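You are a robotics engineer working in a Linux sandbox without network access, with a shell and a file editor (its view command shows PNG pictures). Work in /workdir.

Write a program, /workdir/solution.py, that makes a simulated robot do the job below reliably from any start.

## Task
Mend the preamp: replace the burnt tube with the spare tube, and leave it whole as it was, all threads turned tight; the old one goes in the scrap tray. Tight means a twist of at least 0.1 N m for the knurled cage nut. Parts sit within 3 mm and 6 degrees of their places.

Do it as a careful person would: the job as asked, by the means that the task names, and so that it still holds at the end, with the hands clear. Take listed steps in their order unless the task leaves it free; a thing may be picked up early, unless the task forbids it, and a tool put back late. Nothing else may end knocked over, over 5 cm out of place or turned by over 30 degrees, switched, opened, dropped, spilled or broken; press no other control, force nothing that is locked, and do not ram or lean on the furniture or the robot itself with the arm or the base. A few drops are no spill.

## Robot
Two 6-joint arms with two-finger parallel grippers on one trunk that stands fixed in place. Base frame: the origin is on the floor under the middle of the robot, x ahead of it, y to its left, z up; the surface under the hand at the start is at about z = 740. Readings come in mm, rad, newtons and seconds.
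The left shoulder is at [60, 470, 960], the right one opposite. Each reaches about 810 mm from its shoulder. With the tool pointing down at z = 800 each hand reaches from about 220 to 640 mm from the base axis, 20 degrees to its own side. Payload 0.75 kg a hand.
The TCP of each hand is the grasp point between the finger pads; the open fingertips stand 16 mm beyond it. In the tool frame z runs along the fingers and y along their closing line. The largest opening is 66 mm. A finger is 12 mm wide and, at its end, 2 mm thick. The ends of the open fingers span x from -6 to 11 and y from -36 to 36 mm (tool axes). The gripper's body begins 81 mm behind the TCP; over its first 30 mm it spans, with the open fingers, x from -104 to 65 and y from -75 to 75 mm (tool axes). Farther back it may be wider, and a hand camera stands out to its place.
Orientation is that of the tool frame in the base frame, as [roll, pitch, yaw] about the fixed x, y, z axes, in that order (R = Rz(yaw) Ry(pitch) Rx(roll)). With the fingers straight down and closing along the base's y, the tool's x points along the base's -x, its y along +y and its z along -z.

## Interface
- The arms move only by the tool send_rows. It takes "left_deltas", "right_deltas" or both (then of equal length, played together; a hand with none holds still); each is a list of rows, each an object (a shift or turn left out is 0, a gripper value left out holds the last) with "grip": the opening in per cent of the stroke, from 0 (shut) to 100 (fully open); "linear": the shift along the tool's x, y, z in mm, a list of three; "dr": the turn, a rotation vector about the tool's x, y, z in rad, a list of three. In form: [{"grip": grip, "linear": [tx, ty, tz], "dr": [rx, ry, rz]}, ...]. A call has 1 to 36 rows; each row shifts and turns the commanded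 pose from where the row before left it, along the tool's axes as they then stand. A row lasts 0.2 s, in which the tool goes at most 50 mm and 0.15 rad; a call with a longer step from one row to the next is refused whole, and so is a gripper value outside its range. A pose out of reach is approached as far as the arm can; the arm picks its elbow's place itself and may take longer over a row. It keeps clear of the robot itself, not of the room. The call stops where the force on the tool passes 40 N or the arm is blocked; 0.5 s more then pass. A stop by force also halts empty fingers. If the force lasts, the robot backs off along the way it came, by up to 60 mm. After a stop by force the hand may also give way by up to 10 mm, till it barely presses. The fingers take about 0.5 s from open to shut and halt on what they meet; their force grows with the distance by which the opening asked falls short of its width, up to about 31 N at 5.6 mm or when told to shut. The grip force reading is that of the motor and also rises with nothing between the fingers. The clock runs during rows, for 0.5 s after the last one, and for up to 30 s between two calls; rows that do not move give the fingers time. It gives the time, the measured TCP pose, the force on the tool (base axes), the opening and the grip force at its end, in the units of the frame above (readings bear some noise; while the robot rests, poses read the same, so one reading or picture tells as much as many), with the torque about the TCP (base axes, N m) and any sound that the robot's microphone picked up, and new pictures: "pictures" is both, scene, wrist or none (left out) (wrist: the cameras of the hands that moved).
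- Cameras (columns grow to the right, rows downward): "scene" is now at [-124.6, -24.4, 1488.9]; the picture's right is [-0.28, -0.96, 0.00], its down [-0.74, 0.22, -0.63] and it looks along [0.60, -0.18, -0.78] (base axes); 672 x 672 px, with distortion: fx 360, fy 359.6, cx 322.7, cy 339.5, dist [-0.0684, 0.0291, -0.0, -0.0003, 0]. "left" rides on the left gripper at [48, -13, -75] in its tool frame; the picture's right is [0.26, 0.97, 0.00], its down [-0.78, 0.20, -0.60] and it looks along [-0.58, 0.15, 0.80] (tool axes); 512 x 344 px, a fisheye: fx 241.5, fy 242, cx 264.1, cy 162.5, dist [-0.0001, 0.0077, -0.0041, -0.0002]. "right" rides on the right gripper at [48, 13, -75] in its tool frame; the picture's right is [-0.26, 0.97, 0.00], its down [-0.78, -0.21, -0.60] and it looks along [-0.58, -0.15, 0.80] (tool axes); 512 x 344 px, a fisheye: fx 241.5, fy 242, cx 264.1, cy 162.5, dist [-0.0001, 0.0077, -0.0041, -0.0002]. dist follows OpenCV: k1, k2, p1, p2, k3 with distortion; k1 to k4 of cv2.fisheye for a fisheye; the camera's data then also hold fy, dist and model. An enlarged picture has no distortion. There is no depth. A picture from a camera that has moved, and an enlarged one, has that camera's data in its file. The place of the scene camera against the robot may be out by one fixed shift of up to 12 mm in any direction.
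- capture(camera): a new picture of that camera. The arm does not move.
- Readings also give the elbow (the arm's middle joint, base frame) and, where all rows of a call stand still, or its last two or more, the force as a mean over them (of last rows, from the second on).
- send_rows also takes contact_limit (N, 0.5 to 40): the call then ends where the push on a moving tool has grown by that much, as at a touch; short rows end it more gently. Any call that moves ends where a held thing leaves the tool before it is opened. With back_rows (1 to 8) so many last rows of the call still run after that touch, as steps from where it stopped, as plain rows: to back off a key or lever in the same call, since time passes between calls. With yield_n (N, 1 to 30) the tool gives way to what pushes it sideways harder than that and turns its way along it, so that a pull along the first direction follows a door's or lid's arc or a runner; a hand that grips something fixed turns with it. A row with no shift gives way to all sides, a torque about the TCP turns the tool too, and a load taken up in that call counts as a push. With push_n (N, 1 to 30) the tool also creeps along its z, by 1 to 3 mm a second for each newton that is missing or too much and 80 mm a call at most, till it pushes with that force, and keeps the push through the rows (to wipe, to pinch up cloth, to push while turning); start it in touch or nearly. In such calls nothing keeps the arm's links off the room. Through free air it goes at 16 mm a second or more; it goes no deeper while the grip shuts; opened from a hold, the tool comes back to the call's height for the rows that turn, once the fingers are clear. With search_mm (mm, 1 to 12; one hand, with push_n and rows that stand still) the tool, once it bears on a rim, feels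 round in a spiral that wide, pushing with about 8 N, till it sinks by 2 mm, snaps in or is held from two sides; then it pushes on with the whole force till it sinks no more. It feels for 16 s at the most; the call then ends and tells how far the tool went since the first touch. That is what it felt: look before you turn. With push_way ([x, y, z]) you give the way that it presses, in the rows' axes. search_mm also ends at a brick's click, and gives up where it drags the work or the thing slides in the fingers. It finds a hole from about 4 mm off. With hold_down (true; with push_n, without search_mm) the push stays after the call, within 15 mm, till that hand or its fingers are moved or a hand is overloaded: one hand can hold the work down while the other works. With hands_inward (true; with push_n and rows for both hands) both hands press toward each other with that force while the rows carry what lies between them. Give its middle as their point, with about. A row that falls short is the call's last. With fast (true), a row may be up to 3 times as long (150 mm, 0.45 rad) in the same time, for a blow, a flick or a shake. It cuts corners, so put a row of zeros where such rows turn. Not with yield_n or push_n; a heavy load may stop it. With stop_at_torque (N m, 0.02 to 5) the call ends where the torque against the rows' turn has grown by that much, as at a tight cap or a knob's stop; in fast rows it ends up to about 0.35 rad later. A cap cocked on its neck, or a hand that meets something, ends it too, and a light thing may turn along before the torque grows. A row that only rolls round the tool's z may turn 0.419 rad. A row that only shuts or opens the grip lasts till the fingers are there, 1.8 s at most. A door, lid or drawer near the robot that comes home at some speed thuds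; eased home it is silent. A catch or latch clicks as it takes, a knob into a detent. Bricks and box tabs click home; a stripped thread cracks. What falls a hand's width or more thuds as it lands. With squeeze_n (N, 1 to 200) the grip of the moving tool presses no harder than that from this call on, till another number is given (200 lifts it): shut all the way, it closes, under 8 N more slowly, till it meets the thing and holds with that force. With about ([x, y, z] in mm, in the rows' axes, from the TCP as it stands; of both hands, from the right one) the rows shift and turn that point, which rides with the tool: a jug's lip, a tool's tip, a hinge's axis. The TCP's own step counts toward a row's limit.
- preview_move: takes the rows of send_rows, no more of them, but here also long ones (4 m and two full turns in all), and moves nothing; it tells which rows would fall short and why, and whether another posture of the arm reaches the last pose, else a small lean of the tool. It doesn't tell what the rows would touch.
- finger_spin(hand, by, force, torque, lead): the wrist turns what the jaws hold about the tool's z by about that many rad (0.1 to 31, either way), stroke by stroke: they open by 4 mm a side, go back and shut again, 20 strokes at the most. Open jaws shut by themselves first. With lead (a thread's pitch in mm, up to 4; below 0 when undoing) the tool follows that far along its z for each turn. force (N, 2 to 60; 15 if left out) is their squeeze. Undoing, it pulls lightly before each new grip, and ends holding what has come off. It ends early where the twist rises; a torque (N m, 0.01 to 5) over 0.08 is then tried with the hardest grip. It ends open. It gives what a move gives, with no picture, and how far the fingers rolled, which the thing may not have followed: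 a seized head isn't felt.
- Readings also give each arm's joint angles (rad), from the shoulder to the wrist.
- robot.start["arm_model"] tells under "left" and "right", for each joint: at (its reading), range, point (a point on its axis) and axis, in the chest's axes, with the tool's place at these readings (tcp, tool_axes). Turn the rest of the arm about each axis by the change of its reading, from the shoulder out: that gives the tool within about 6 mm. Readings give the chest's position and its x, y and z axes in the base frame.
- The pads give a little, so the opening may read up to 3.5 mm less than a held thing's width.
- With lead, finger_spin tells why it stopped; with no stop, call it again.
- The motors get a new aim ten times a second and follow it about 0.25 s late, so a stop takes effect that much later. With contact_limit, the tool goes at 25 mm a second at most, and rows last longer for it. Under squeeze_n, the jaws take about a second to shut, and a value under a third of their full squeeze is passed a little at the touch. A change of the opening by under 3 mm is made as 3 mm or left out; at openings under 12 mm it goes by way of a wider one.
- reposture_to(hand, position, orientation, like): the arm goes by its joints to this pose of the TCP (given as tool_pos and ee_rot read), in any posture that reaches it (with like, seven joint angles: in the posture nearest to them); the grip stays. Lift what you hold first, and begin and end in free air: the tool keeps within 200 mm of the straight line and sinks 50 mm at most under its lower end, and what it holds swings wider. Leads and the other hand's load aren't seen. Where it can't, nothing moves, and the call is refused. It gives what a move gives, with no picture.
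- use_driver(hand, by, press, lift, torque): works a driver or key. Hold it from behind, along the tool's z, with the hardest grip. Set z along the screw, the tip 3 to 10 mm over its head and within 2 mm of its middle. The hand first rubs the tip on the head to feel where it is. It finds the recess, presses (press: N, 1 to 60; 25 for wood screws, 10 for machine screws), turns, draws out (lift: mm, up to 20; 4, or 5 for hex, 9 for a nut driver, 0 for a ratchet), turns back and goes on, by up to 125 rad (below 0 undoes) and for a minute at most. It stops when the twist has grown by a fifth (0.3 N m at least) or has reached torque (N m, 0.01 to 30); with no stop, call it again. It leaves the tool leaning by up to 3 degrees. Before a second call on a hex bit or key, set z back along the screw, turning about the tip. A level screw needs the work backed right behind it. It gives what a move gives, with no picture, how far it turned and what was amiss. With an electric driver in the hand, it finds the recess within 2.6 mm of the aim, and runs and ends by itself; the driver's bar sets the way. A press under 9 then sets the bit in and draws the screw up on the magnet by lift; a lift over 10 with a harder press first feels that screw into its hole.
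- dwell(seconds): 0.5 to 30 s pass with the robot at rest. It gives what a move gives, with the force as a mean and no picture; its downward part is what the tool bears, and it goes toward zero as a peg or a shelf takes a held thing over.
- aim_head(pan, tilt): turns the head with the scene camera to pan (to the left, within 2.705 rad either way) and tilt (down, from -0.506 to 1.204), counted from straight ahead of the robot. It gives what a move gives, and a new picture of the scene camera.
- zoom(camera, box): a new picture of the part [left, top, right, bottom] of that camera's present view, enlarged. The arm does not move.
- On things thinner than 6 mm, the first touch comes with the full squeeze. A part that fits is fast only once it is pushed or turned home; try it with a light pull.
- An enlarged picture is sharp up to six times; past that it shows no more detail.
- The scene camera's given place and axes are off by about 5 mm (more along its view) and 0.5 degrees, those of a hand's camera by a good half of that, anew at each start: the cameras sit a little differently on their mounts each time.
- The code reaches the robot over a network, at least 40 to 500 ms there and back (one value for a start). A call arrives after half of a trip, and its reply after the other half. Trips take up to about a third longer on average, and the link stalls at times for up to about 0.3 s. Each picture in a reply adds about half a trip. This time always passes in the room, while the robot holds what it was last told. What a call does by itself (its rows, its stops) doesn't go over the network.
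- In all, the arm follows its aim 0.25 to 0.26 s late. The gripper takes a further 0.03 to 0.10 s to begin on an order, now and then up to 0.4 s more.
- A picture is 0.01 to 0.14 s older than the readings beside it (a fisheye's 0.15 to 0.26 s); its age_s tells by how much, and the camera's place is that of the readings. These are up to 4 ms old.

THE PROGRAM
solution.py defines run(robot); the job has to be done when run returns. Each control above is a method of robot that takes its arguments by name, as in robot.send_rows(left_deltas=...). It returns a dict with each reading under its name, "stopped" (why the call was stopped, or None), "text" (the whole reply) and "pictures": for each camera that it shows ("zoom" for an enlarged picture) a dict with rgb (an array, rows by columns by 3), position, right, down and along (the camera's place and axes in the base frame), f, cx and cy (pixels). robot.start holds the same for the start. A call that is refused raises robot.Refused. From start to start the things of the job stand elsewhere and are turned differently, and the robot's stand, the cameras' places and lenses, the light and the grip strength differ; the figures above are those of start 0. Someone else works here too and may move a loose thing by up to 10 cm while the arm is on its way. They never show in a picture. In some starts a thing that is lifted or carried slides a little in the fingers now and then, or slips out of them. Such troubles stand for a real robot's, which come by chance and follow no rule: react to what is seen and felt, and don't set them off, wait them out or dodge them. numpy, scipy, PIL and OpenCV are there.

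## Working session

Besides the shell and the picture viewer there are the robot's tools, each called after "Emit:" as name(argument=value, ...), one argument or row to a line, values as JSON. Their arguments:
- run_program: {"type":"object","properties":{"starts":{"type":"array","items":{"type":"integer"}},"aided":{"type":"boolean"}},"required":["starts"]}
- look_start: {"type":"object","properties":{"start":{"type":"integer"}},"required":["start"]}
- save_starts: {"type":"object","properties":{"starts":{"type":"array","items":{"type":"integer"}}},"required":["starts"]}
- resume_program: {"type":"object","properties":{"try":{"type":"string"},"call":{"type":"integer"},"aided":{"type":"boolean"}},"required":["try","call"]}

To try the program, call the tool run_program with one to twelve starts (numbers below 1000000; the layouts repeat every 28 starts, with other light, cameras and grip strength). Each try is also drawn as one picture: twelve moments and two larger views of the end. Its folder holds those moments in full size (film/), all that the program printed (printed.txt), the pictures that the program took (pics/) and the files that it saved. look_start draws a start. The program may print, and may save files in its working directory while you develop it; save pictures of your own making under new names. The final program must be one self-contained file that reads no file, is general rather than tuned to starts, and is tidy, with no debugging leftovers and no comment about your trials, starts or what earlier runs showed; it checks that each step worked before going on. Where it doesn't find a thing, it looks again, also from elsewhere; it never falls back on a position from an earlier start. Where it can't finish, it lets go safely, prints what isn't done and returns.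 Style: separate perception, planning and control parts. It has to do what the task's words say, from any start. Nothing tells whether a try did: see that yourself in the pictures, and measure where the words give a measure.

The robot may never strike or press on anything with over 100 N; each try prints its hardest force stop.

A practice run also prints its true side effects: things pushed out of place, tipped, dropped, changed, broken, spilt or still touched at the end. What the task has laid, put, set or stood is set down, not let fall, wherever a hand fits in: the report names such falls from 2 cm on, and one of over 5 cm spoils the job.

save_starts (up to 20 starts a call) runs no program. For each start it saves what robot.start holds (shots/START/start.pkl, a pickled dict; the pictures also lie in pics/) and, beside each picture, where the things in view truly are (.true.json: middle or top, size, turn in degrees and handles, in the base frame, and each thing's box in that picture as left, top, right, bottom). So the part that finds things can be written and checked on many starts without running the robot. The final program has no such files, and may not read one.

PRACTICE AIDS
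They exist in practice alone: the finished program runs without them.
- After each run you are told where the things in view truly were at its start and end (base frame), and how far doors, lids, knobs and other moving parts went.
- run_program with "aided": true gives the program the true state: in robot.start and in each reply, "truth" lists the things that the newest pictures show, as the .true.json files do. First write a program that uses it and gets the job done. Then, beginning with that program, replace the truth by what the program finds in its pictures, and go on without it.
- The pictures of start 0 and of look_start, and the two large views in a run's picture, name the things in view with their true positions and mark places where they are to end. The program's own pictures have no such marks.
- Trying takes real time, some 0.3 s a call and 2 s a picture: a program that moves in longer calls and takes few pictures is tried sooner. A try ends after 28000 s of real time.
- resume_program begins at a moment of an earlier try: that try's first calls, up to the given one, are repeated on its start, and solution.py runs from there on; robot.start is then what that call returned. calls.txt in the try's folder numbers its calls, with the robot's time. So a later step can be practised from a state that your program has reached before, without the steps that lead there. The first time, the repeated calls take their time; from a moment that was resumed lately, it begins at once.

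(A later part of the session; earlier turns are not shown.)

View /workdir/pics/m.png

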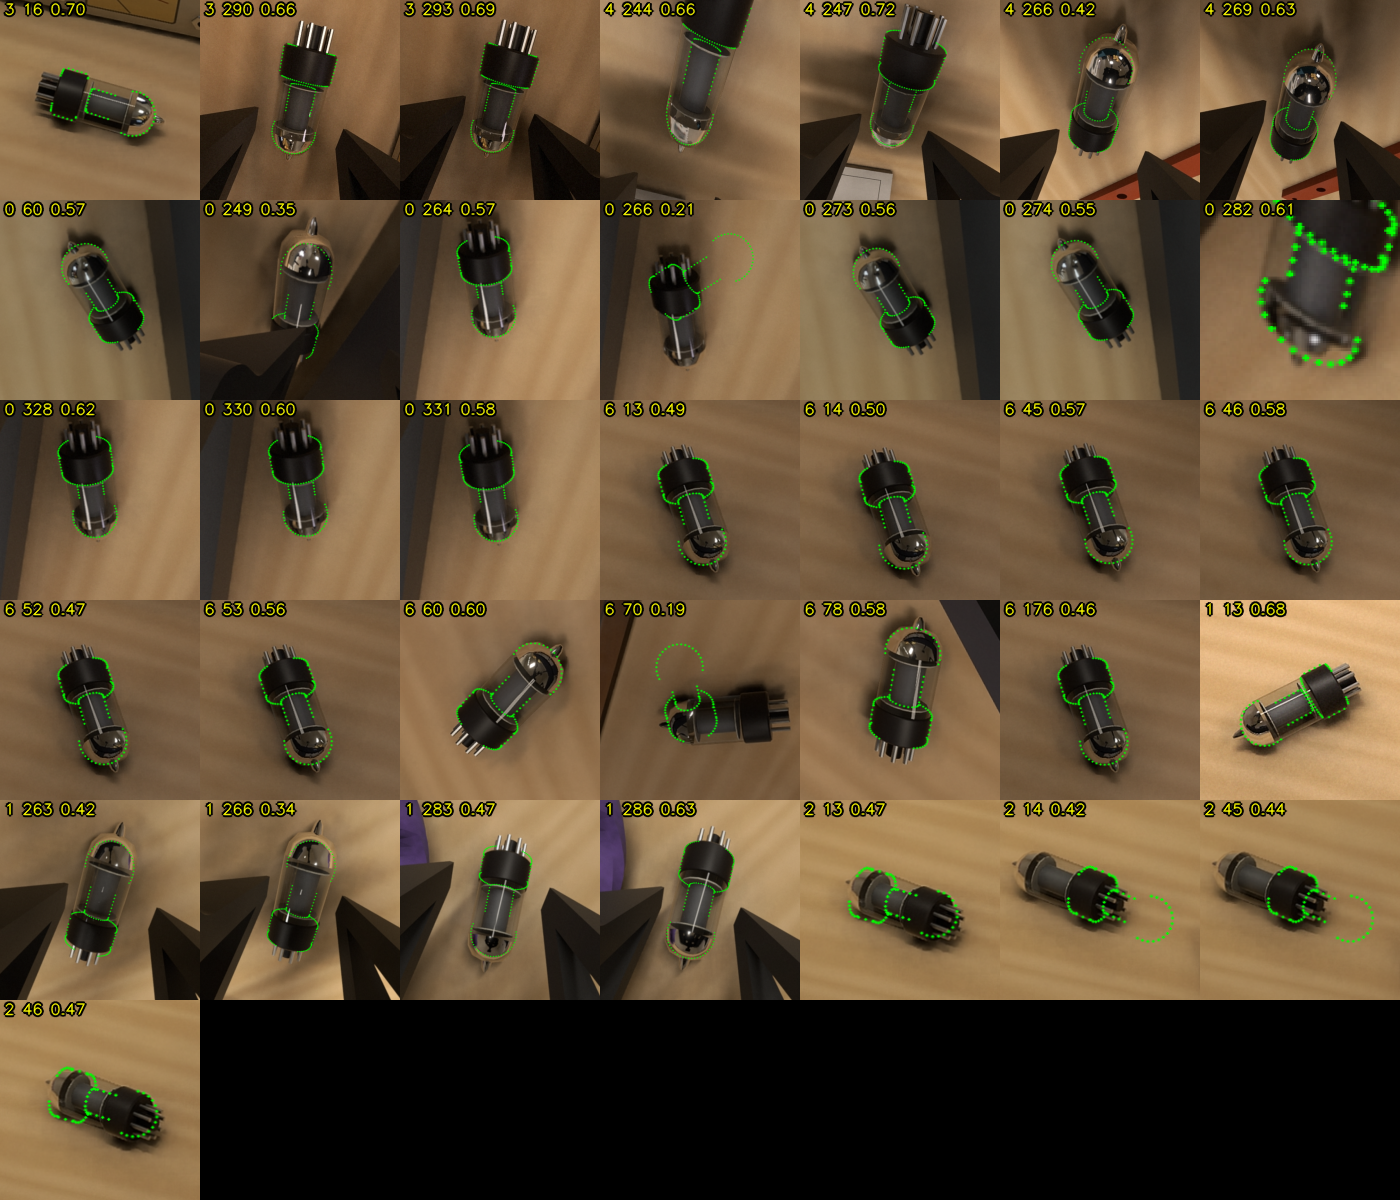

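```bash
cd /workdir; ls; wc -l src/*.py; cat solution.py; cat devrun.py
```

```text
__pycache__
bundle.py
cams1.pkl
cams2.pkl
dev.py
devrun.py
ed.py
f.py
lib0.py
mem.log
mont.py
o.txt
pics
runs
shots
solution.py
src
src_v1
src_v2
start0
t1.py
t10.py
t11.py
t12.py
t13.py
t14.py
t15.py
t16.py
t17.py
t18.py
t19.py
t2.py
t3.py
t4.py
t5.py
t6.py
t7.py
t8.py
t9.py
   107 src/a_geom.py
   381 src/ba_vision.py
   210 src/bb_parts.py
   147 src/bc_find.py
   161 src/c_kin.py
   267 src/cc_plan.py
   351 src/d_hand.py
   194 src/e_bench.py
   367 src/f_job.py
   122 src/g_job.py
  2307 total
import sys; sys.path.insert(0,'/workdir')
from devrun import go
def run(robot):
    go(robot)
import dev
from dev import *
import time, traceback
class Logged:
    def __init__(s,r):
        s._r=r; s.start=r.start; s.Refused=r.Refused; s.n=0; s.truth={}; s.t=r.start.get('time',0); s.note(r.start)
    def note(s,r):
        seen={}
        for t in r.get('truth',[]):
            if 'centre' in t: seen.setdefault(t['name'],[]).append(t)
        s.truth.update(seen); s.fresh=set(seen) if 'truth' in r else getattr(s,'fresh',set())
    def __getattr__(s,name):
        def f(**kw):
            t0=time.time(); r=getattr(s._r,name)(**kw); s.n+=1
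            open('timing.txt','a').write(f"{s.n} {name} {time.time()-t0:.2f} {r.get('time',0)} {t0:.2f}\n")
            s.note(r)
            if 'time' in r: s.t=r['time']
            extra=[l for l in r['text'].split('\n') if not l.startswith(('left_','right_','chest','head','time','left joints','right joints')) and 'times;' not in l and 'stops so far' not in l and l!='taken' and l!=r['stopped']]
            if extra or r['stopped']: print(f'   #{s.n} {name}:',r['stopped'],extra)
            return r
        return f
ROBOT=[None]; WIDE=[]
def fmt(tw): return f"{tw[:3].round(1)} {np.degrees(tw[3:]).round(1)}"
NAMES={'cage':'tube cage','preamp':'tube preamp','right nut':'knurled cage nut','left nut':'knurled cage nut','tube':'burnt tube','leaflet':'preamp leaflet'}
OFF=[np.zeros(3)]
def versus(thing):
    """estimate minus truth (less the world offset)"""
    r=ROBOT[0]; name=NAMES.get(thing.name,thing.name); ts=r.truth.get(name)
    if not ts or thing.place is None or name not in r.fresh: return ''
    m=thing.middle-OFF[0]; t=min(ts,key=lambda t:norm(m-t['centre']))
    tilt=np.degrees(np.arccos(np.clip(thing.frame[2,2],-1,1)))
    yaw=np.degrees(yaw_of(thing.spot if isinstance(thing,Tube) and tilt>60 else thing.frame))
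    return f"[{thing.name}: est-true {(m-t['centre']).round(1)} tilt {tilt:.1f}/{t['tilt']} yaw {yaw:.1f}/{t['yaw']} true {t['centre']}]"
def instrument():
    fe=dev.fit_edges
    def fit(view,bodies,others,pivot,spread,*a,**k):
        f=fe(view,bodies,others,pivot,spread,*a,**k); n=ROBOT[0].n; who=sys._getframe(1).f_code.co_name
        if who=='fitted' and sys._getframe(1).f_locals['slide']==7:
            WIDE.append(f)
            if len(WIDE)==18: b=max(WIDE,key=lambda f:f.merit); print(f'      wide n={b.count} s={b.support:.2f} {fmt(b.twist)}'); WIDE.clear()
            return f
        print(f'   fit#{n} {who} n={f.count} s={f.support:.2f} {fmt(f.twist)}')
        try:
            im=overlay(view,[(s,f.motion@fr) for s,fr in bodies],others,scale=1.5 if view.fisheye else 1)
            cv2.imwrite(f'fit{n:03}.jpg',label(im,f'{n} {who} {f.support:.2f}')[:,:,::-1])
            v=copy.copy(view); v.tones=None; pickle.dump((v,bodies,others,pivot,spread),open(f'fit{n:03}.pkl','wb'))
        except Exception as e: print('overlay',e)
        return f
    dev.fit_edges=fit
    def wrapm(cls,name,show):
        if not hasattr(cls,name): return
        g=getattr(cls,name)
        def h(*a,**k):
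            r=g(*a,**k); t=show(r,*a,**k)
            if t is not None: print(f'  #{ROBOT[0].n} t{ROBOT[0].t:.0f} {name} {t}')
            return r
        setattr(cls,name,h)
    def pre(r,b):
        t=ROBOT[0].truth.get('burnt tube')
        if r and t and not OFF[0].any(): OFF[0]=np.r_[b.preamp.frame[:2,3]-t[0]['centre'][:2],0]
        return f"{r} {b.preamp.frame[:3,3] if r else ''} yaw {np.degrees(yaw_of(b.preamp.frame)) if r else 0:.2f} offset {OFF[0]} fix {fmt(twist_between(b.wide.frame,b.scene_fix@b.wide.frame))}"
    wrapm(Bench,'find_preamp',pre)
    wrapm(Bench,'find_leaflet',lambda r,b: versus(b.leaflet))
    wrapm(Bench,'search',lambda r,b,t,*a,**k: f'{t.name} {r} {versus(t)}')
    wrapm(Bench,'locate',lambda r,b,h,t,*a,**k: f'{r} {versus(t)}')
    wrapm(Bench,'measure_hold',lambda r,b,h,*a,**k: f'{r} open {h.opening} {versus(h.held)}')
    wrapm(Bench,'measure_seat',lambda r,b,h,p: f'{None if r is None else fmt(r)} {versus(p)}')
    wrapm(Arm,'settle',lambda r,*a,**k: fmt(r))
    wrapm(Arm,'press',lambda r,h,f,*a,**k: f'{f} -> {r:.1f} open {h.opening} F {h.force}')
    wrapm(Arm,'feel_in',lambda r,h: f'open {h.opening} pos {h.position}')
    wrapm(Arm,'roll',lambda r,h,a,*b,**k: f'{a:.2f} -> {h.wrist:.2f} open {h.opening} T {h.torque@h.frame[:3,2]:.2f} pos {h.position}')
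    wrapm(Arm,'glide',lambda r,h,*g,**k: f'{r} miss {fmt(h.miss(h.within_reach(g[-1])))} F {h.force}')
    wrapm(Worker,'go',lambda r,w,h,g,*a,**k: f'{h.side} {g[:3,3].round()} miss {fmt(h.miss(h.within_reach(g)))} q {h.joints}')
    def sp(c,th):
        if c is None: return 'NONE'
        def d(f):
            t=f@c.grasp; q=c.hand.model.postures(t[None])[0]
            return f"{t[:3,3].round()} lean {np.degrees(np.arccos(-t[2,2])):.0f} az {np.degrees(np.arctan2(-t[1,2],-t[0,2])):.0f} cam{'up' if t[2,0]>0 else 'dn'} e{q[2]:.1f} r{q[3]:.1f}"
        return f"{th.name} {c.hand.side[0]} {c.cost:.1f}: {d(th.frame@c.turn)} -> {d(c.goal)}"
    wrapm(dev,'plan_carry',lambda r,h,th,*a,**k: sp(r,th))
    wrapm(Arm,'wind',lambda r,h,a: f'{h.wrist:.2f} T {r:.3f} open {h.opening} sq {h.squeeze} pos {h.position}')
    wrapm(Worker,'press_home',lambda r,w,h,p: f'{r} {fmt(twist_between(w.bench.preamp.frame@p,h.held.frame))}')
    wrapm(Worker,'clasp',lambda r,w,h,t: f'open {h.opening} sq {h.squeeze} {versus(t)}')
    wrapm(dev,'mottle',lambda r,*a: f'{r:.2f}')
    def stepwrap(name):
        g=getattr(Job,name)
        def h(w,*a):
            print('=====',name,*[x.name for x in a]); checkpoint(w,f'{ROBOT[0].n:03}')
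            return g(w,*a)
        setattr(Job,name,h)
    for name in ('orient','remove','scrap','fit','fasten','recover','leave'): stepwrap(name)
def checkpoint(w,tag):
    link=w.link; r=link.robot; rep=link.reply; link.robot=None; link.reply=None
    pickle.dump((r.n,w,OFF[0]),open(f'ck_{tag}.pkl','wb')); link.robot=r; link.reply=rep
    print('CHECKPOINT',tag,'call',r.n,'t',r.t)
def begin(robot,path=None):
    robot=ROBOT[0]=Logged(robot); instrument()
    if path is None: return robot,getattr(dev,'Job',Worker)(robot)
    robot.n,w,OFF[0]=pickle.load(open('/workdir/runs/'+path,'rb')); w.link.robot=robot; w.link.reply=robot.start; w.link.moving=True
    w.__class__=getattr(dev,'Job',Worker)
    return robot,w
def go(robot,ck=None):
    robot,w=begin(robot,ck)
    if ck and getattr(w,'link').reply is not None: pass
    w.work(); w.leave()
    print('LEFT',[s[0] for s in w.steps_left()],'t',robot.t)
def tshow(*names):
    for n in names:
        for t in ROBOT[0].truth.get(n,[]): print('   truth',n,t['centre'],t['yaw'],t['tilt'],t['foot_top_z'],'' if n in ROBOT[0].fresh else 'OLD')
```

```bash
cd /workdir; cat src/a_geom.py src/ba_vision.py
```

```text
import itertools

import cv2
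import numpy as np
from scipy.optimize import least_squares
from scipy.spatial import ConvexHull
from scipy.spatial.transform import Rotation


class Setback(Exception):
    """A step did not work."""


# ======================================================================
# Geometry helpers (mm, rad; poses are 4x4 matrices)
# ======================================================================

X, Y, Z = np.eye(3)
DEG = np.pi / 180
DOWN = np.diag([-1.0, 1.0, -1.0])


def rot(vector):
    return Rotation.from_rotvec(np.array(vector, float)).as_matrix()


def rotvec(matrix):
    return Rotation.from_matrix(matrix).as_rotvec()


def pose(position=(0, 0, 0), rotation=np.eye(3)):
    result = np.eye(4)
    result[:3, :3] = rotation
    result[:3, 3] = position
    return result


def inv(frame):
    return pose(-frame[:3, :3].T @ frame[:3, 3], frame[:3, :3].T)


def carry(frame, points):
    return np.asarray(points, float) @ frame[:3, :3].T + frame[:3, 3]


def shifted(frame, shift):
    return pose(shift) @ frame


def twist_pose(twist, pivot):
    """The motion that turns by twist[3:] about pivot and shifts by twist[:3]."""
    turn = rot(twist[3:])
    return pose(pivot - turn @ pivot + twist[:3], turn)


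def motions_about(pivot, shifts, turns):
    """twist_pose for many shifts and turns at once."""
    motions = np.tile(np.eye(4), (len(turns), 1, 1))
    motions[:, :3, :3] = Rotation.from_rotvec(turns).as_matrix()
    motions[:, :3, 3] = pivot - motions[:, :3, :3] @ pivot + shifts
    return motions


def twist_between(start, end):
    return np.r_[end[:3, 3] - start[:3, 3], rotvec(end[:3, :3] @ start[:3, :3].T)]


def unit(vectors):
    vectors = np.asarray(vectors, float)
    return vectors / (np.linalg.norm(vectors, axis=-1, keepdims=True) + 1e-12)


def norm(vector):
    return float(np.linalg.norm(vector))


def wrap(angle, period=2 * np.pi):
    return (angle + period / 2) % period - period / 2


def ramp(values, zero, one):
    return np.clip((values - zero) / (one - zero), 0, 1)


def lattice(xs, ys, zs, spacing):
    """Points that fill a box, its faces included; each extent is a pair of limits or one number."""
    lines = [np.linspace(np.min(extent), np.max(extent), int(np.ceil(np.ptp(extent) / spacing)) + 1)
             for extent in (xs, ys, zs)]
    return np.stack(np.meshgrid(*lines, indexing="ij"), -1).reshape(-1, 3)


def angles(count):
    return np.linspace(-np.pi, np.pi, count, endpoint=False)


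def yaw_of(frame):
    return float(np.arctan2(frame[1, 0], frame[0, 0]))


def flat(position, yaw):
    return pose(position, rot(Z * yaw))


def upright(position, yaw, pitch=0.0):
    """A tool pose that points down, turned by yaw and then leaned by pitch about its closing line."""
    return pose(position, rot(Z * yaw) @ DOWN @ rot(Y * pitch))


# ======================================================================
# Perception: cameras, solid models and edge fitting
# ======================================================================


class View:
    """One picture with its lens and its pose in the base frame."""

    def __init__(self, picture, finest=np.inf):
        """finest is the longest focal length (pixels) that is of use; a finer picture is scaled down to it."""
        scale = min(1.0, finest / picture["f"])
        self.rgb = cv2.resize(np.asarray(picture["rgb"]), None, fx=scale, fy=scale, interpolation=cv2.INTER_AREA)
        self.height, self.width = self.rgb.shape[:2]
        axes = np.array([picture["right"], picture["down"], picture["along"]], float).T
        self.frame = pose(picture["position"], Rotation.from_matrix(axes).as_matrix())
        self.focal = scale * np.array([picture["f"], picture.get("fy", picture["f"])])
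        self.centre = scale * (np.array([picture["cx"], picture["cy"]]) + 0.5) - 0.5
        self.fisheye = picture.get("model") == "fisheye"
        self.dist = np.zeros(5)
        given = np.asarray(picture.get("dist", []), float)
        self.dist[:len(given)] = given
        self.tones = cv2.GaussianBlur(np.sqrt(self.rgb.astype(np.float32) / 255), (0, 0), 0.7)

    @property
    def eye(self):
        return self.frame[:3, 3]

    def _gain(self, square):
        k = self.dist
        if self.fisheye:
            return 1 + square * (k[0] + square * (k[1] + square * (k[2] + square * k[3])))
        return 1 + square * (k[0] + square * (k[1] + square * k[4]))

    def _skew(self, plane):
        x, y = plane[..., 0], plane[..., 1]
        p, q = self.dist[2:4]
        square = x * x + y * y
        return np.stack([2 * p * x * y + q * (square + 2 * x * x),
                         2 * q * x * y + p * (square + 2 * y * y)], -1)

    def project(self, points):
        local = carry(inv(self.frame), points)
        if self.fisheye:
            radius = np.linalg.norm(local[..., :2], axis=-1, keepdims=True) + 1e-9
            angle = np.minimum(np.arctan2(radius, local[..., 2:]), 1.7)
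            plane = local[..., :2] / radius * angle * self._gain(angle ** 2)
        else:
            plane = np.clip(local[..., :2] / np.maximum(local[..., 2:], 1e-3), -4, 4)
            plane = plane * self._gain((plane ** 2).sum(-1, keepdims=True)) + self._skew(plane)
        return plane * self.focal + self.centre

    def rays(self, pixels):
        seen = (np.asarray(pixels, float) - self.centre) / self.focal
        plane = seen
        for _ in range(6):
            skew = 0 if self.fisheye else self._skew(plane)
            plane = (seen - skew) / self._gain((plane ** 2).sum(-1, keepdims=True))
        if self.fisheye:
            angle = np.linalg.norm(plane, axis=-1, keepdims=True) + 1e-9
            local = np.concatenate([plane / angle * np.sin(angle), np.cos(angle)], -1)
        else:
            local = unit(np.concatenate([plane, np.ones_like(plane[..., :1])], -1))
        return local @ self.frame[:3, :3].T

    def on_level(self, pixels, height):
        rays = self.rays(pixels)
        return self.eye + rays * (height - self.eye[2]) / rays[..., 2:]

    def shows(self, pixels, margin=4):
        pixels = np.asarray(pixels)
        inside = ((pixels > margin) & (pixels < np.array([self.width, self.height]) - 1 - margin)).all(-1)
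        if self.fisheye:
            inside &= np.linalg.norm(pixels - [self.width / 2, self.height / 2], axis=-1) < 0.48 * self.width
        return inside

    def box_round(self, points, margin, least):
        """A square of the picture, for enlarging, that holds the points; None where it would be too large."""
        pixels = self.project(points)
        low, high = pixels.min(0), pixels.max(0)
        half = max((high - low).max() / 2 + margin, least / 2)
        if half > 0.4 * self.height:
            return None
        middle = np.clip((low + high) / 2, half, np.array([self.width, self.height]) - half)
        return [int(edge) for edge in (*(middle - half), *(middle + half))]

    def sample(self, pixels, image=None):
        pixels = np.asarray(pixels, np.float32)
        return cv2.remap(self.tones if image is None else image, pixels[..., 0], pixels[..., 1],
                         cv2.INTER_LINEAR, borderMode=cv2.BORDER_REPLICATE)


def tone(red, green, blue):
    return np.sqrt(np.array([red, green, blue]) / 255)


UNKNOWN = np.full(3, np.nan)
SHINY = np.full(3, -1.0)


class Box:
    def __init__(self, xs, ys, zs, colour, fillet=0.0, weight=1.0):
        self.low, self.high = self.bounds = np.sort(np.array([xs, ys, zs], float)).T
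        self.colour, self.fillet, self.weight = colour, fillet, weight

    def hit(self, eye, rays):
        first, second = (self.low - eye) / rays, (self.high - eye) / rays
        near, far = np.minimum(first, second).max(1), np.maximum(first, second).min(1)
        return np.where((near < far) & (near > 0), near, np.inf)

    def distance(self, points):
        return _outside(np.maximum(self.low - points, points - self.high))

    def edges(self, eye, spacing):
        low, high = self.low + self.fillet, self.high - self.fillet
        points, ways = [], []
        for axis in range(3):
            count = int((high[axis] - low[axis] - 2) / spacing) + 1
            steps = low[axis] + (high[axis] - low[axis]) * (np.arange(count) + 1) / (count + 1)
            for first in (low, high):
                for second in (low, high):
                    line = np.empty((count, 3))
                    line[:, axis] = steps
                    line[:, axis - 1], line[:, axis - 2] = first[axis - 1], second[axis - 2]
                    points.append(line)
                    ways.append(np.tile(np.eye(3)[axis], (count, 1)))
        return _rounded(np.vstack(points), np.vstack(ways), eye, (low + high) / 2, self.fillet)


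class Cylinder:
    """Upright in its part's frame."""

    def __init__(self, x, y, radius, zs, colour, fillet=0.0, weight=1.0):
        self.middle, self.radius, self.zs = np.array([x, y], float), radius, zs
        self.bounds = np.array([(x - radius, y - radius, zs[0]), (x + radius, y + radius, zs[1])])
        self.colour, self.fillet, self.weight = colour, fillet, weight

    def hit(self, eye, rays):
        offset = eye[:2] - self.middle
        a, b = (rays[:, :2] ** 2).sum(1) + 1e-12, rays[:, :2] @ offset
        square = b * b - a * (offset @ offset - self.radius ** 2)
        root = np.sqrt(np.maximum(square, 0))
        first, second = (self.zs[0] - eye[2]) / rays[:, 2], (self.zs[1] - eye[2]) / rays[:, 2]
        near = np.maximum((-b - root) / a, np.minimum(first, second))
        far = np.minimum((-b + root) / a, np.maximum(first, second))
        return np.where((square > 0) & (near < far) & (near > 0), near, np.inf)

    def distance(self, points):
        radial = np.linalg.norm(points[..., :2] - self.middle, axis=-1) - self.radius
        return _outside(np.stack([radial, np.maximum(self.zs[0] - points[..., 2], points[..., 2] - self.zs[1])], -1))

    def edges(self, eye, spacing):
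        radius, low, high = self.radius - self.fillet, self.zs[0] + self.fillet, self.zs[1] - self.fillet
        around = angles(max(10, int(8 * self.radius / spacing)))
        ring = np.c_[np.cos(around), np.sin(around), 0 * around]
        axis = np.r_[self.middle, 0]
        points = [axis + ring * radius + Z * level for level in (low, high)]
        ways = [np.cross(Z, ring)] * 2
        offset = eye[:2] - self.middle
        count = int((high - low) / spacing)
        if norm(offset) > 1.2 * self.radius and count:
            levels = low + (high - low) * (np.arange(count) + 0.5) / count
            for sign in (-1, 1):
                angle = np.arctan2(offset[1], offset[0]) + sign * np.arccos(self.radius / norm(offset))
                points.append(axis + radius * np.array([np.cos(angle), np.sin(angle), 0]) + np.outer(levels, Z))
                ways.append(np.tile(Z, (count, 1)))
        return _rounded(np.vstack(points), np.vstack(ways), eye, axis + Z * (low + high) / 2, self.fillet)


class Dome:
    """A ball on its part's upright axis, of which the outline of the upper half shows."""

    fillet, weight = 0.0, 1.0

    def __init__(self, z, radius, colour):
        self.middle, self.radius, self.colour = Z * z, radius, colour

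    def hit(self, eye, rays):
        along = rays @ (self.middle - eye)
        square = along ** 2 - norm(self.middle - eye) ** 2 + self.radius ** 2
        return np.where((square > 0) & (along > 0), along - np.sqrt(np.maximum(square, 0)), np.inf)

    def edges(self, eye, spacing):
        sight, sine = unit(eye - self.middle), self.radius / norm(eye - self.middle)
        around = Rotation.from_rotvec(np.outer(angles(int(7 * self.radius / spacing)), sight))
        outward = around.apply(unit(np.cross(sight, X + 0.3 * Y)))
        points = self.middle + self.radius * (sine * sight + np.sqrt(1 - sine ** 2) * outward)
        upper = points[:, 2] > self.middle[2] - 4
        return points[upper], np.cross(sight, outward)[upper], outward[upper]


class Hull:
    """A convex body; the ridges, pairs of corner numbers, are the edges that may be fitted."""

    fillet = 0.0

    def __init__(self, corners, colour=UNKNOWN, ridges=()):
        self.corners, self.colour, self.ridges = np.array(corners, float), colour, ridges
        self.bounds, self.weight = self.corners, 1.0 if ridges else 0.0
        self.planes = np.unique(ConvexHull(self.corners).equations.round(6), axis=0)

    def hit(self, eye, rays):
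        slope = rays @ self.planes[:, :3].T
        reach = -(self.planes[:, :3] @ eye + self.planes[:, 3]) / np.where(slope == 0, 1e-12, slope)
        near, far = np.where(slope < 0, reach, -np.inf).max(1), np.where(slope < 0, np.inf, reach).min(1)
        return np.where((near < far) & (far > 0), np.maximum(near, 0), np.inf)

    def distance(self, points):
        return (points @ self.planes[:, :3].T + self.planes[:, 3]).max(-1)

    def edges(self, eye, spacing):
        points, ways = [], []
        for ridge in self.ridges:
            start, end = self.corners[list(ridge)]
            count = int(norm(end - start) / spacing) + 1
            points.append(start + np.outer((np.arange(count) + 1) / (count + 1), end - start))
            ways.append(np.tile(unit(end - start), (count, 1)))
        return _rounded(np.vstack(points), np.vstack(ways), eye, self.corners.mean(0), 0.0)


def _outside(excess):
    """The signed distance from a body, given by how far points exceed it along each of its axes."""
    return np.linalg.norm(np.maximum(excess, 0), axis=-1) + np.minimum(excess.max(-1), 0)


def _rounded(points, ways, eye, middle, fillet):
    """Edge points moved out to where a rounded edge shows its outline."""
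    outward = unit(np.cross(ways, points - eye))
    outward *= np.sign(((points - middle) * outward).sum(1, keepdims=True) + 1e-9)
    return points + outward * fillet, ways, outward


def cast(eye, rays, scene):
    """Depth and nominal colour of what each ray meets; scene is a list of (solids, pose)."""
    depth, colour = np.full(len(rays), np.inf), np.tile(WOOD, (len(rays), 1))
    for solids, frame in scene:
        local_eye, local_rays = carry(inv(frame), eye), rays @ frame[:3, :3] + 1e-12
        for solid in solids:
            reach = solid.hit(local_eye, local_rays)
            nearer = reach < depth
            depth[nearer], colour[nearer] = reach[nearer], solid.colour
    return depth, colour


def visible_edges(view, bodies, others):
    """Points, directions, expected colour steps (zero: any step) and weights of the bodies' visible edges."""
    found = []
    for solids, frame in bodies:
        eye = carry(inv(frame), view.eye)
        spacing = float(np.clip(6 * norm(eye) / view.focal[0], 1.5, 4.0))
        for solid in solids:
            if solid.weight:
                points, ways, outward = solid.edges(eye, spacing)
                found.append(np.c_[carry(frame, points), ways @ frame[:3, :3].T, outward @ frame[:3, :3].T,
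                                   np.tile([solid.fillet, solid.weight], (len(points), 1))])
    found = np.vstack(found)
    found = found[view.shows(view.project(found[:, :3]))]
    points, ways, outward, fillet, weight = found[:, :3], found[:, 3:6], found[:, 6:9], found[:, 9], found[:, 10]
    distance = np.linalg.norm(points - view.eye, axis=1)
    aside = (np.maximum(1.3 * distance / view.focal[0], 0.3) + 0.5 * fillet)[:, None]
    scene = list(bodies) + list(others)
    inner_depth, inner = cast(view.eye, unit(points - outward * aside - view.eye), scene)
    outer_depth, outer = cast(view.eye, unit(points + outward * aside - view.eye), scene)
    slack = 2 + 5 * aside[:, 0]
    keep = (np.abs(inner_depth - distance) < slack + 4) & (outer_depth > distance - slack)
    shiny = (inner[:, 0] < 0) & (outer[:, 0] >= 0)
    steps = np.where(shiny[:, None] | (outer[:, :1] < 0), 0, np.nan_to_num(outer - inner))
    keep &= shiny | (np.linalg.norm(steps, axis=1) > 0.12)
    keep &= np.abs((unit(points - view.eye) * ways).sum(1)) < 0.96
    return points[keep], outward[keep], ways[keep], steps[keep], weight[keep]


class Fit:
    """The motion about a pivot that brings a model onto the picture, and how well it lies there."""

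    def __init__(self, twist, pivot, covariance, count, support):
        self.twist, self.motion, self.covariance = twist, twist_pose(twist, pivot), covariance
        self.count, self.support, self.merit = count, support, support * count ** 0.3

    def holds(self, support=0.5, count=12):
        return self.support >= support and self.count >= count


def agreement(change, steps):
    """How much of each change of colour goes the way of the expected step."""
    size = np.linalg.norm(change, axis=-1) + 1e-6
    along = np.where(steps.any(-1), np.maximum((change * unit(steps)).sum(-1), 0), 0.9 * size)
    return along * (along / size) ** 2


def edge_responses(view, points, outward, ways, steps, reach):
    """For each edge point, how well the picture shows its colour step at offsets across the edge."""
    pixels = view.project(points)
    along = unit(view.project(points + 0.1 * ways) - pixels)
    across = along[:, ::-1] * [1, -1]
    across *= np.sign(((view.project(points + 0.1 * outward) - pixels) * across).sum(1, keepdims=True))
    offsets = np.arange(-reach - 1, reach + 1.25, 0.5)
    lines = pixels[:, None] + offsets[None, :, None] * across[:, None]
    profile = sum(view.sample(lines + side * along[:, None]) for side in (-1, 0, 1)) / 3
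    change = profile[:, 4:] - profile[:, :-4]
    response = agreement(change, steps[:, None])
    return pixels, across, offsets[2:-2], response


def edge_peaks(offsets, response, count=3):
    """The strongest local maxima of each response: their offsets and strengths (0 to 1)."""
    before, here, after = response[:, :-2], response[:, 1:-1], response[:, 2:]
    height = np.where((here >= before) & (here > after), here, 0)
    place = offsets[1:-1] + 0.25 * (before - after) / np.minimum(before - 2 * here + after, -1e-9)
    best = np.argsort(-height, axis=1)[:, :count]
    height, place = np.take_along_axis(height, best, 1), np.take_along_axis(place, best, 1)
    strength = height ** 2 / (height ** 2 + 0.04 ** 2) * height / (height[:, :1] + 1e-9) ** 0.5 / (height + 1e-9) ** 0.5
    return np.where(height > 0, place, 0), strength


def fit_edges(view, bodies, others, pivot, spread, reaches=(8, 5, 3), start=None):
    """Moves the bodies together till their edges lie on those of the picture.

    spread is the prior: standard deviations (or a covariance) of shift and turn about pivot.
    """
    spread = np.asarray(spread, float)
    covariance = spread if spread.ndim == 2 else np.diag(spread ** 2)
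    prior = np.linalg.inv(covariance)
    twist = np.zeros(6) if start is None else np.r_[carry(start, pivot) - pivot, rotvec(start[:3, :3])]
    for reach in reaches:
        moved = [(solids, twist_pose(twist, pivot) @ frame) for solids, frame in bodies]
        points, outward, ways, steps, weight = visible_edges(view, moved, others)
        if len(points) < 6:
            return Fit(np.zeros(6), pivot, covariance, len(points), 0.0)
        pixels, across, offsets, response = edge_responses(view, points, outward, ways, steps, reach)
        place, strength = edge_peaks(offsets, response)
        slope = np.stack([((view.project(points + 0.01 * axis) - pixels) * across).sum(1) * 100
                          for axis in np.eye(3)], 1)
        jacobian = np.c_[slope, np.cross(points - pivot - twist[:3], slope)]
        worth = 0.5 / (1 + len(points) / 120)
        step = np.zeros(6)
        for width in np.geomspace(0.6 * reach, max(0.7, 0.2 * reach), 8):
            miss = place - (jacobian @ step)[:, None]
            belief = strength * np.exp(-0.5 * (miss / width) ** 2)
            belief /= belief.sum(1, keepdims=True) + 0.15
            share = belief.sum(1)
            goal = (belief * place).sum(1) / (share + 1e-9)
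            trust = worth * share * weight
            information = jacobian.T @ (jacobian * trust[:, None]) + prior
            step = np.linalg.solve(information, jacobian.T @ (trust * goal) - prior @ twist)
        twist = twist + step
    support = float(np.average((strength * (np.abs(miss) < 1.3)).max(1), weights=weight))
    return Fit(twist, pivot, np.linalg.inv(information), len(points), support)


def best_motion(view, bodies, others, motions, stride):
    """That one of many motions which lays the bodies' edges best on the picture, judged at a grain of stride pixels."""
    points, outward, _, steps, weight = visible_edges(view, bodies, others)
    if len(points) < 6:
        return np.eye(4)
    chosen = slice(None, None, 1 + len(points) // 260)
    points, outward, steps, weight = points[chosen], outward[chosen], steps[chosen], weight[chosen]
    across = unit(view.project(points + 0.1 * outward) - view.project(points)) * stride
    soft, scores = cv2.GaussianBlur(view.tones, (0, 0), 0.5 * stride), []
    for batch in np.array_split(motions, 1 + len(motions) // 1000):
        pixels = view.project(points @ batch[:, :3, :3].transpose(0, 2, 1) + batch[:, None, :3, 3])
        response = agreement(view.sample(pixels + across, soft) - view.sample(pixels - across, soft), steps)
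        scores.append((response ** 2 / (response ** 2 + 0.07 ** 2) * weight).sum(1))
    return motions[np.concatenate(scores).argmax()]


def search_picture(view, bodies, others, pivot, reach, rolls=(0.0,), stride=2.0):
    """The turn about the camera that lays the bodies best on the picture, within reach pixels."""
    sight = unit(pivot - view.eye)
    first = unit(np.cross(sight, view.frame[:3, 1]))
    aside = patch((-reach, reach), (-reach, reach), 0, stride) @ [first, np.cross(sight, first), sight] / view.focal[0]
    return best_motion(view, bodies, others, np.vstack([motions_about(view.eye, 0, aside) @ twist_pose(
        np.r_[0, 0, 0, sight * roll], view.eye) for roll in rolls]), stride)


def search_level(view, bodies, others, pivot, reach, turn):
    """The level shift (within reach mm) and turn (within turn rad) that lay the bodies best on the picture."""
    step = max(1.2, reach / 12)
    shifts = patch((-reach, reach), (-reach, reach), 0, step)
    motions = [motions_about(pivot, shifts, np.tile(Z * yaw, (len(shifts), 1))) for yaw in lattice(0, 0, (-turn, turn), 0.045)[:, 2]]
    return best_motion(view, bodies, others, np.vstack(motions), max(1.5, 0.7 * step * view.focal[0] / norm(pivot - view.eye)))
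```

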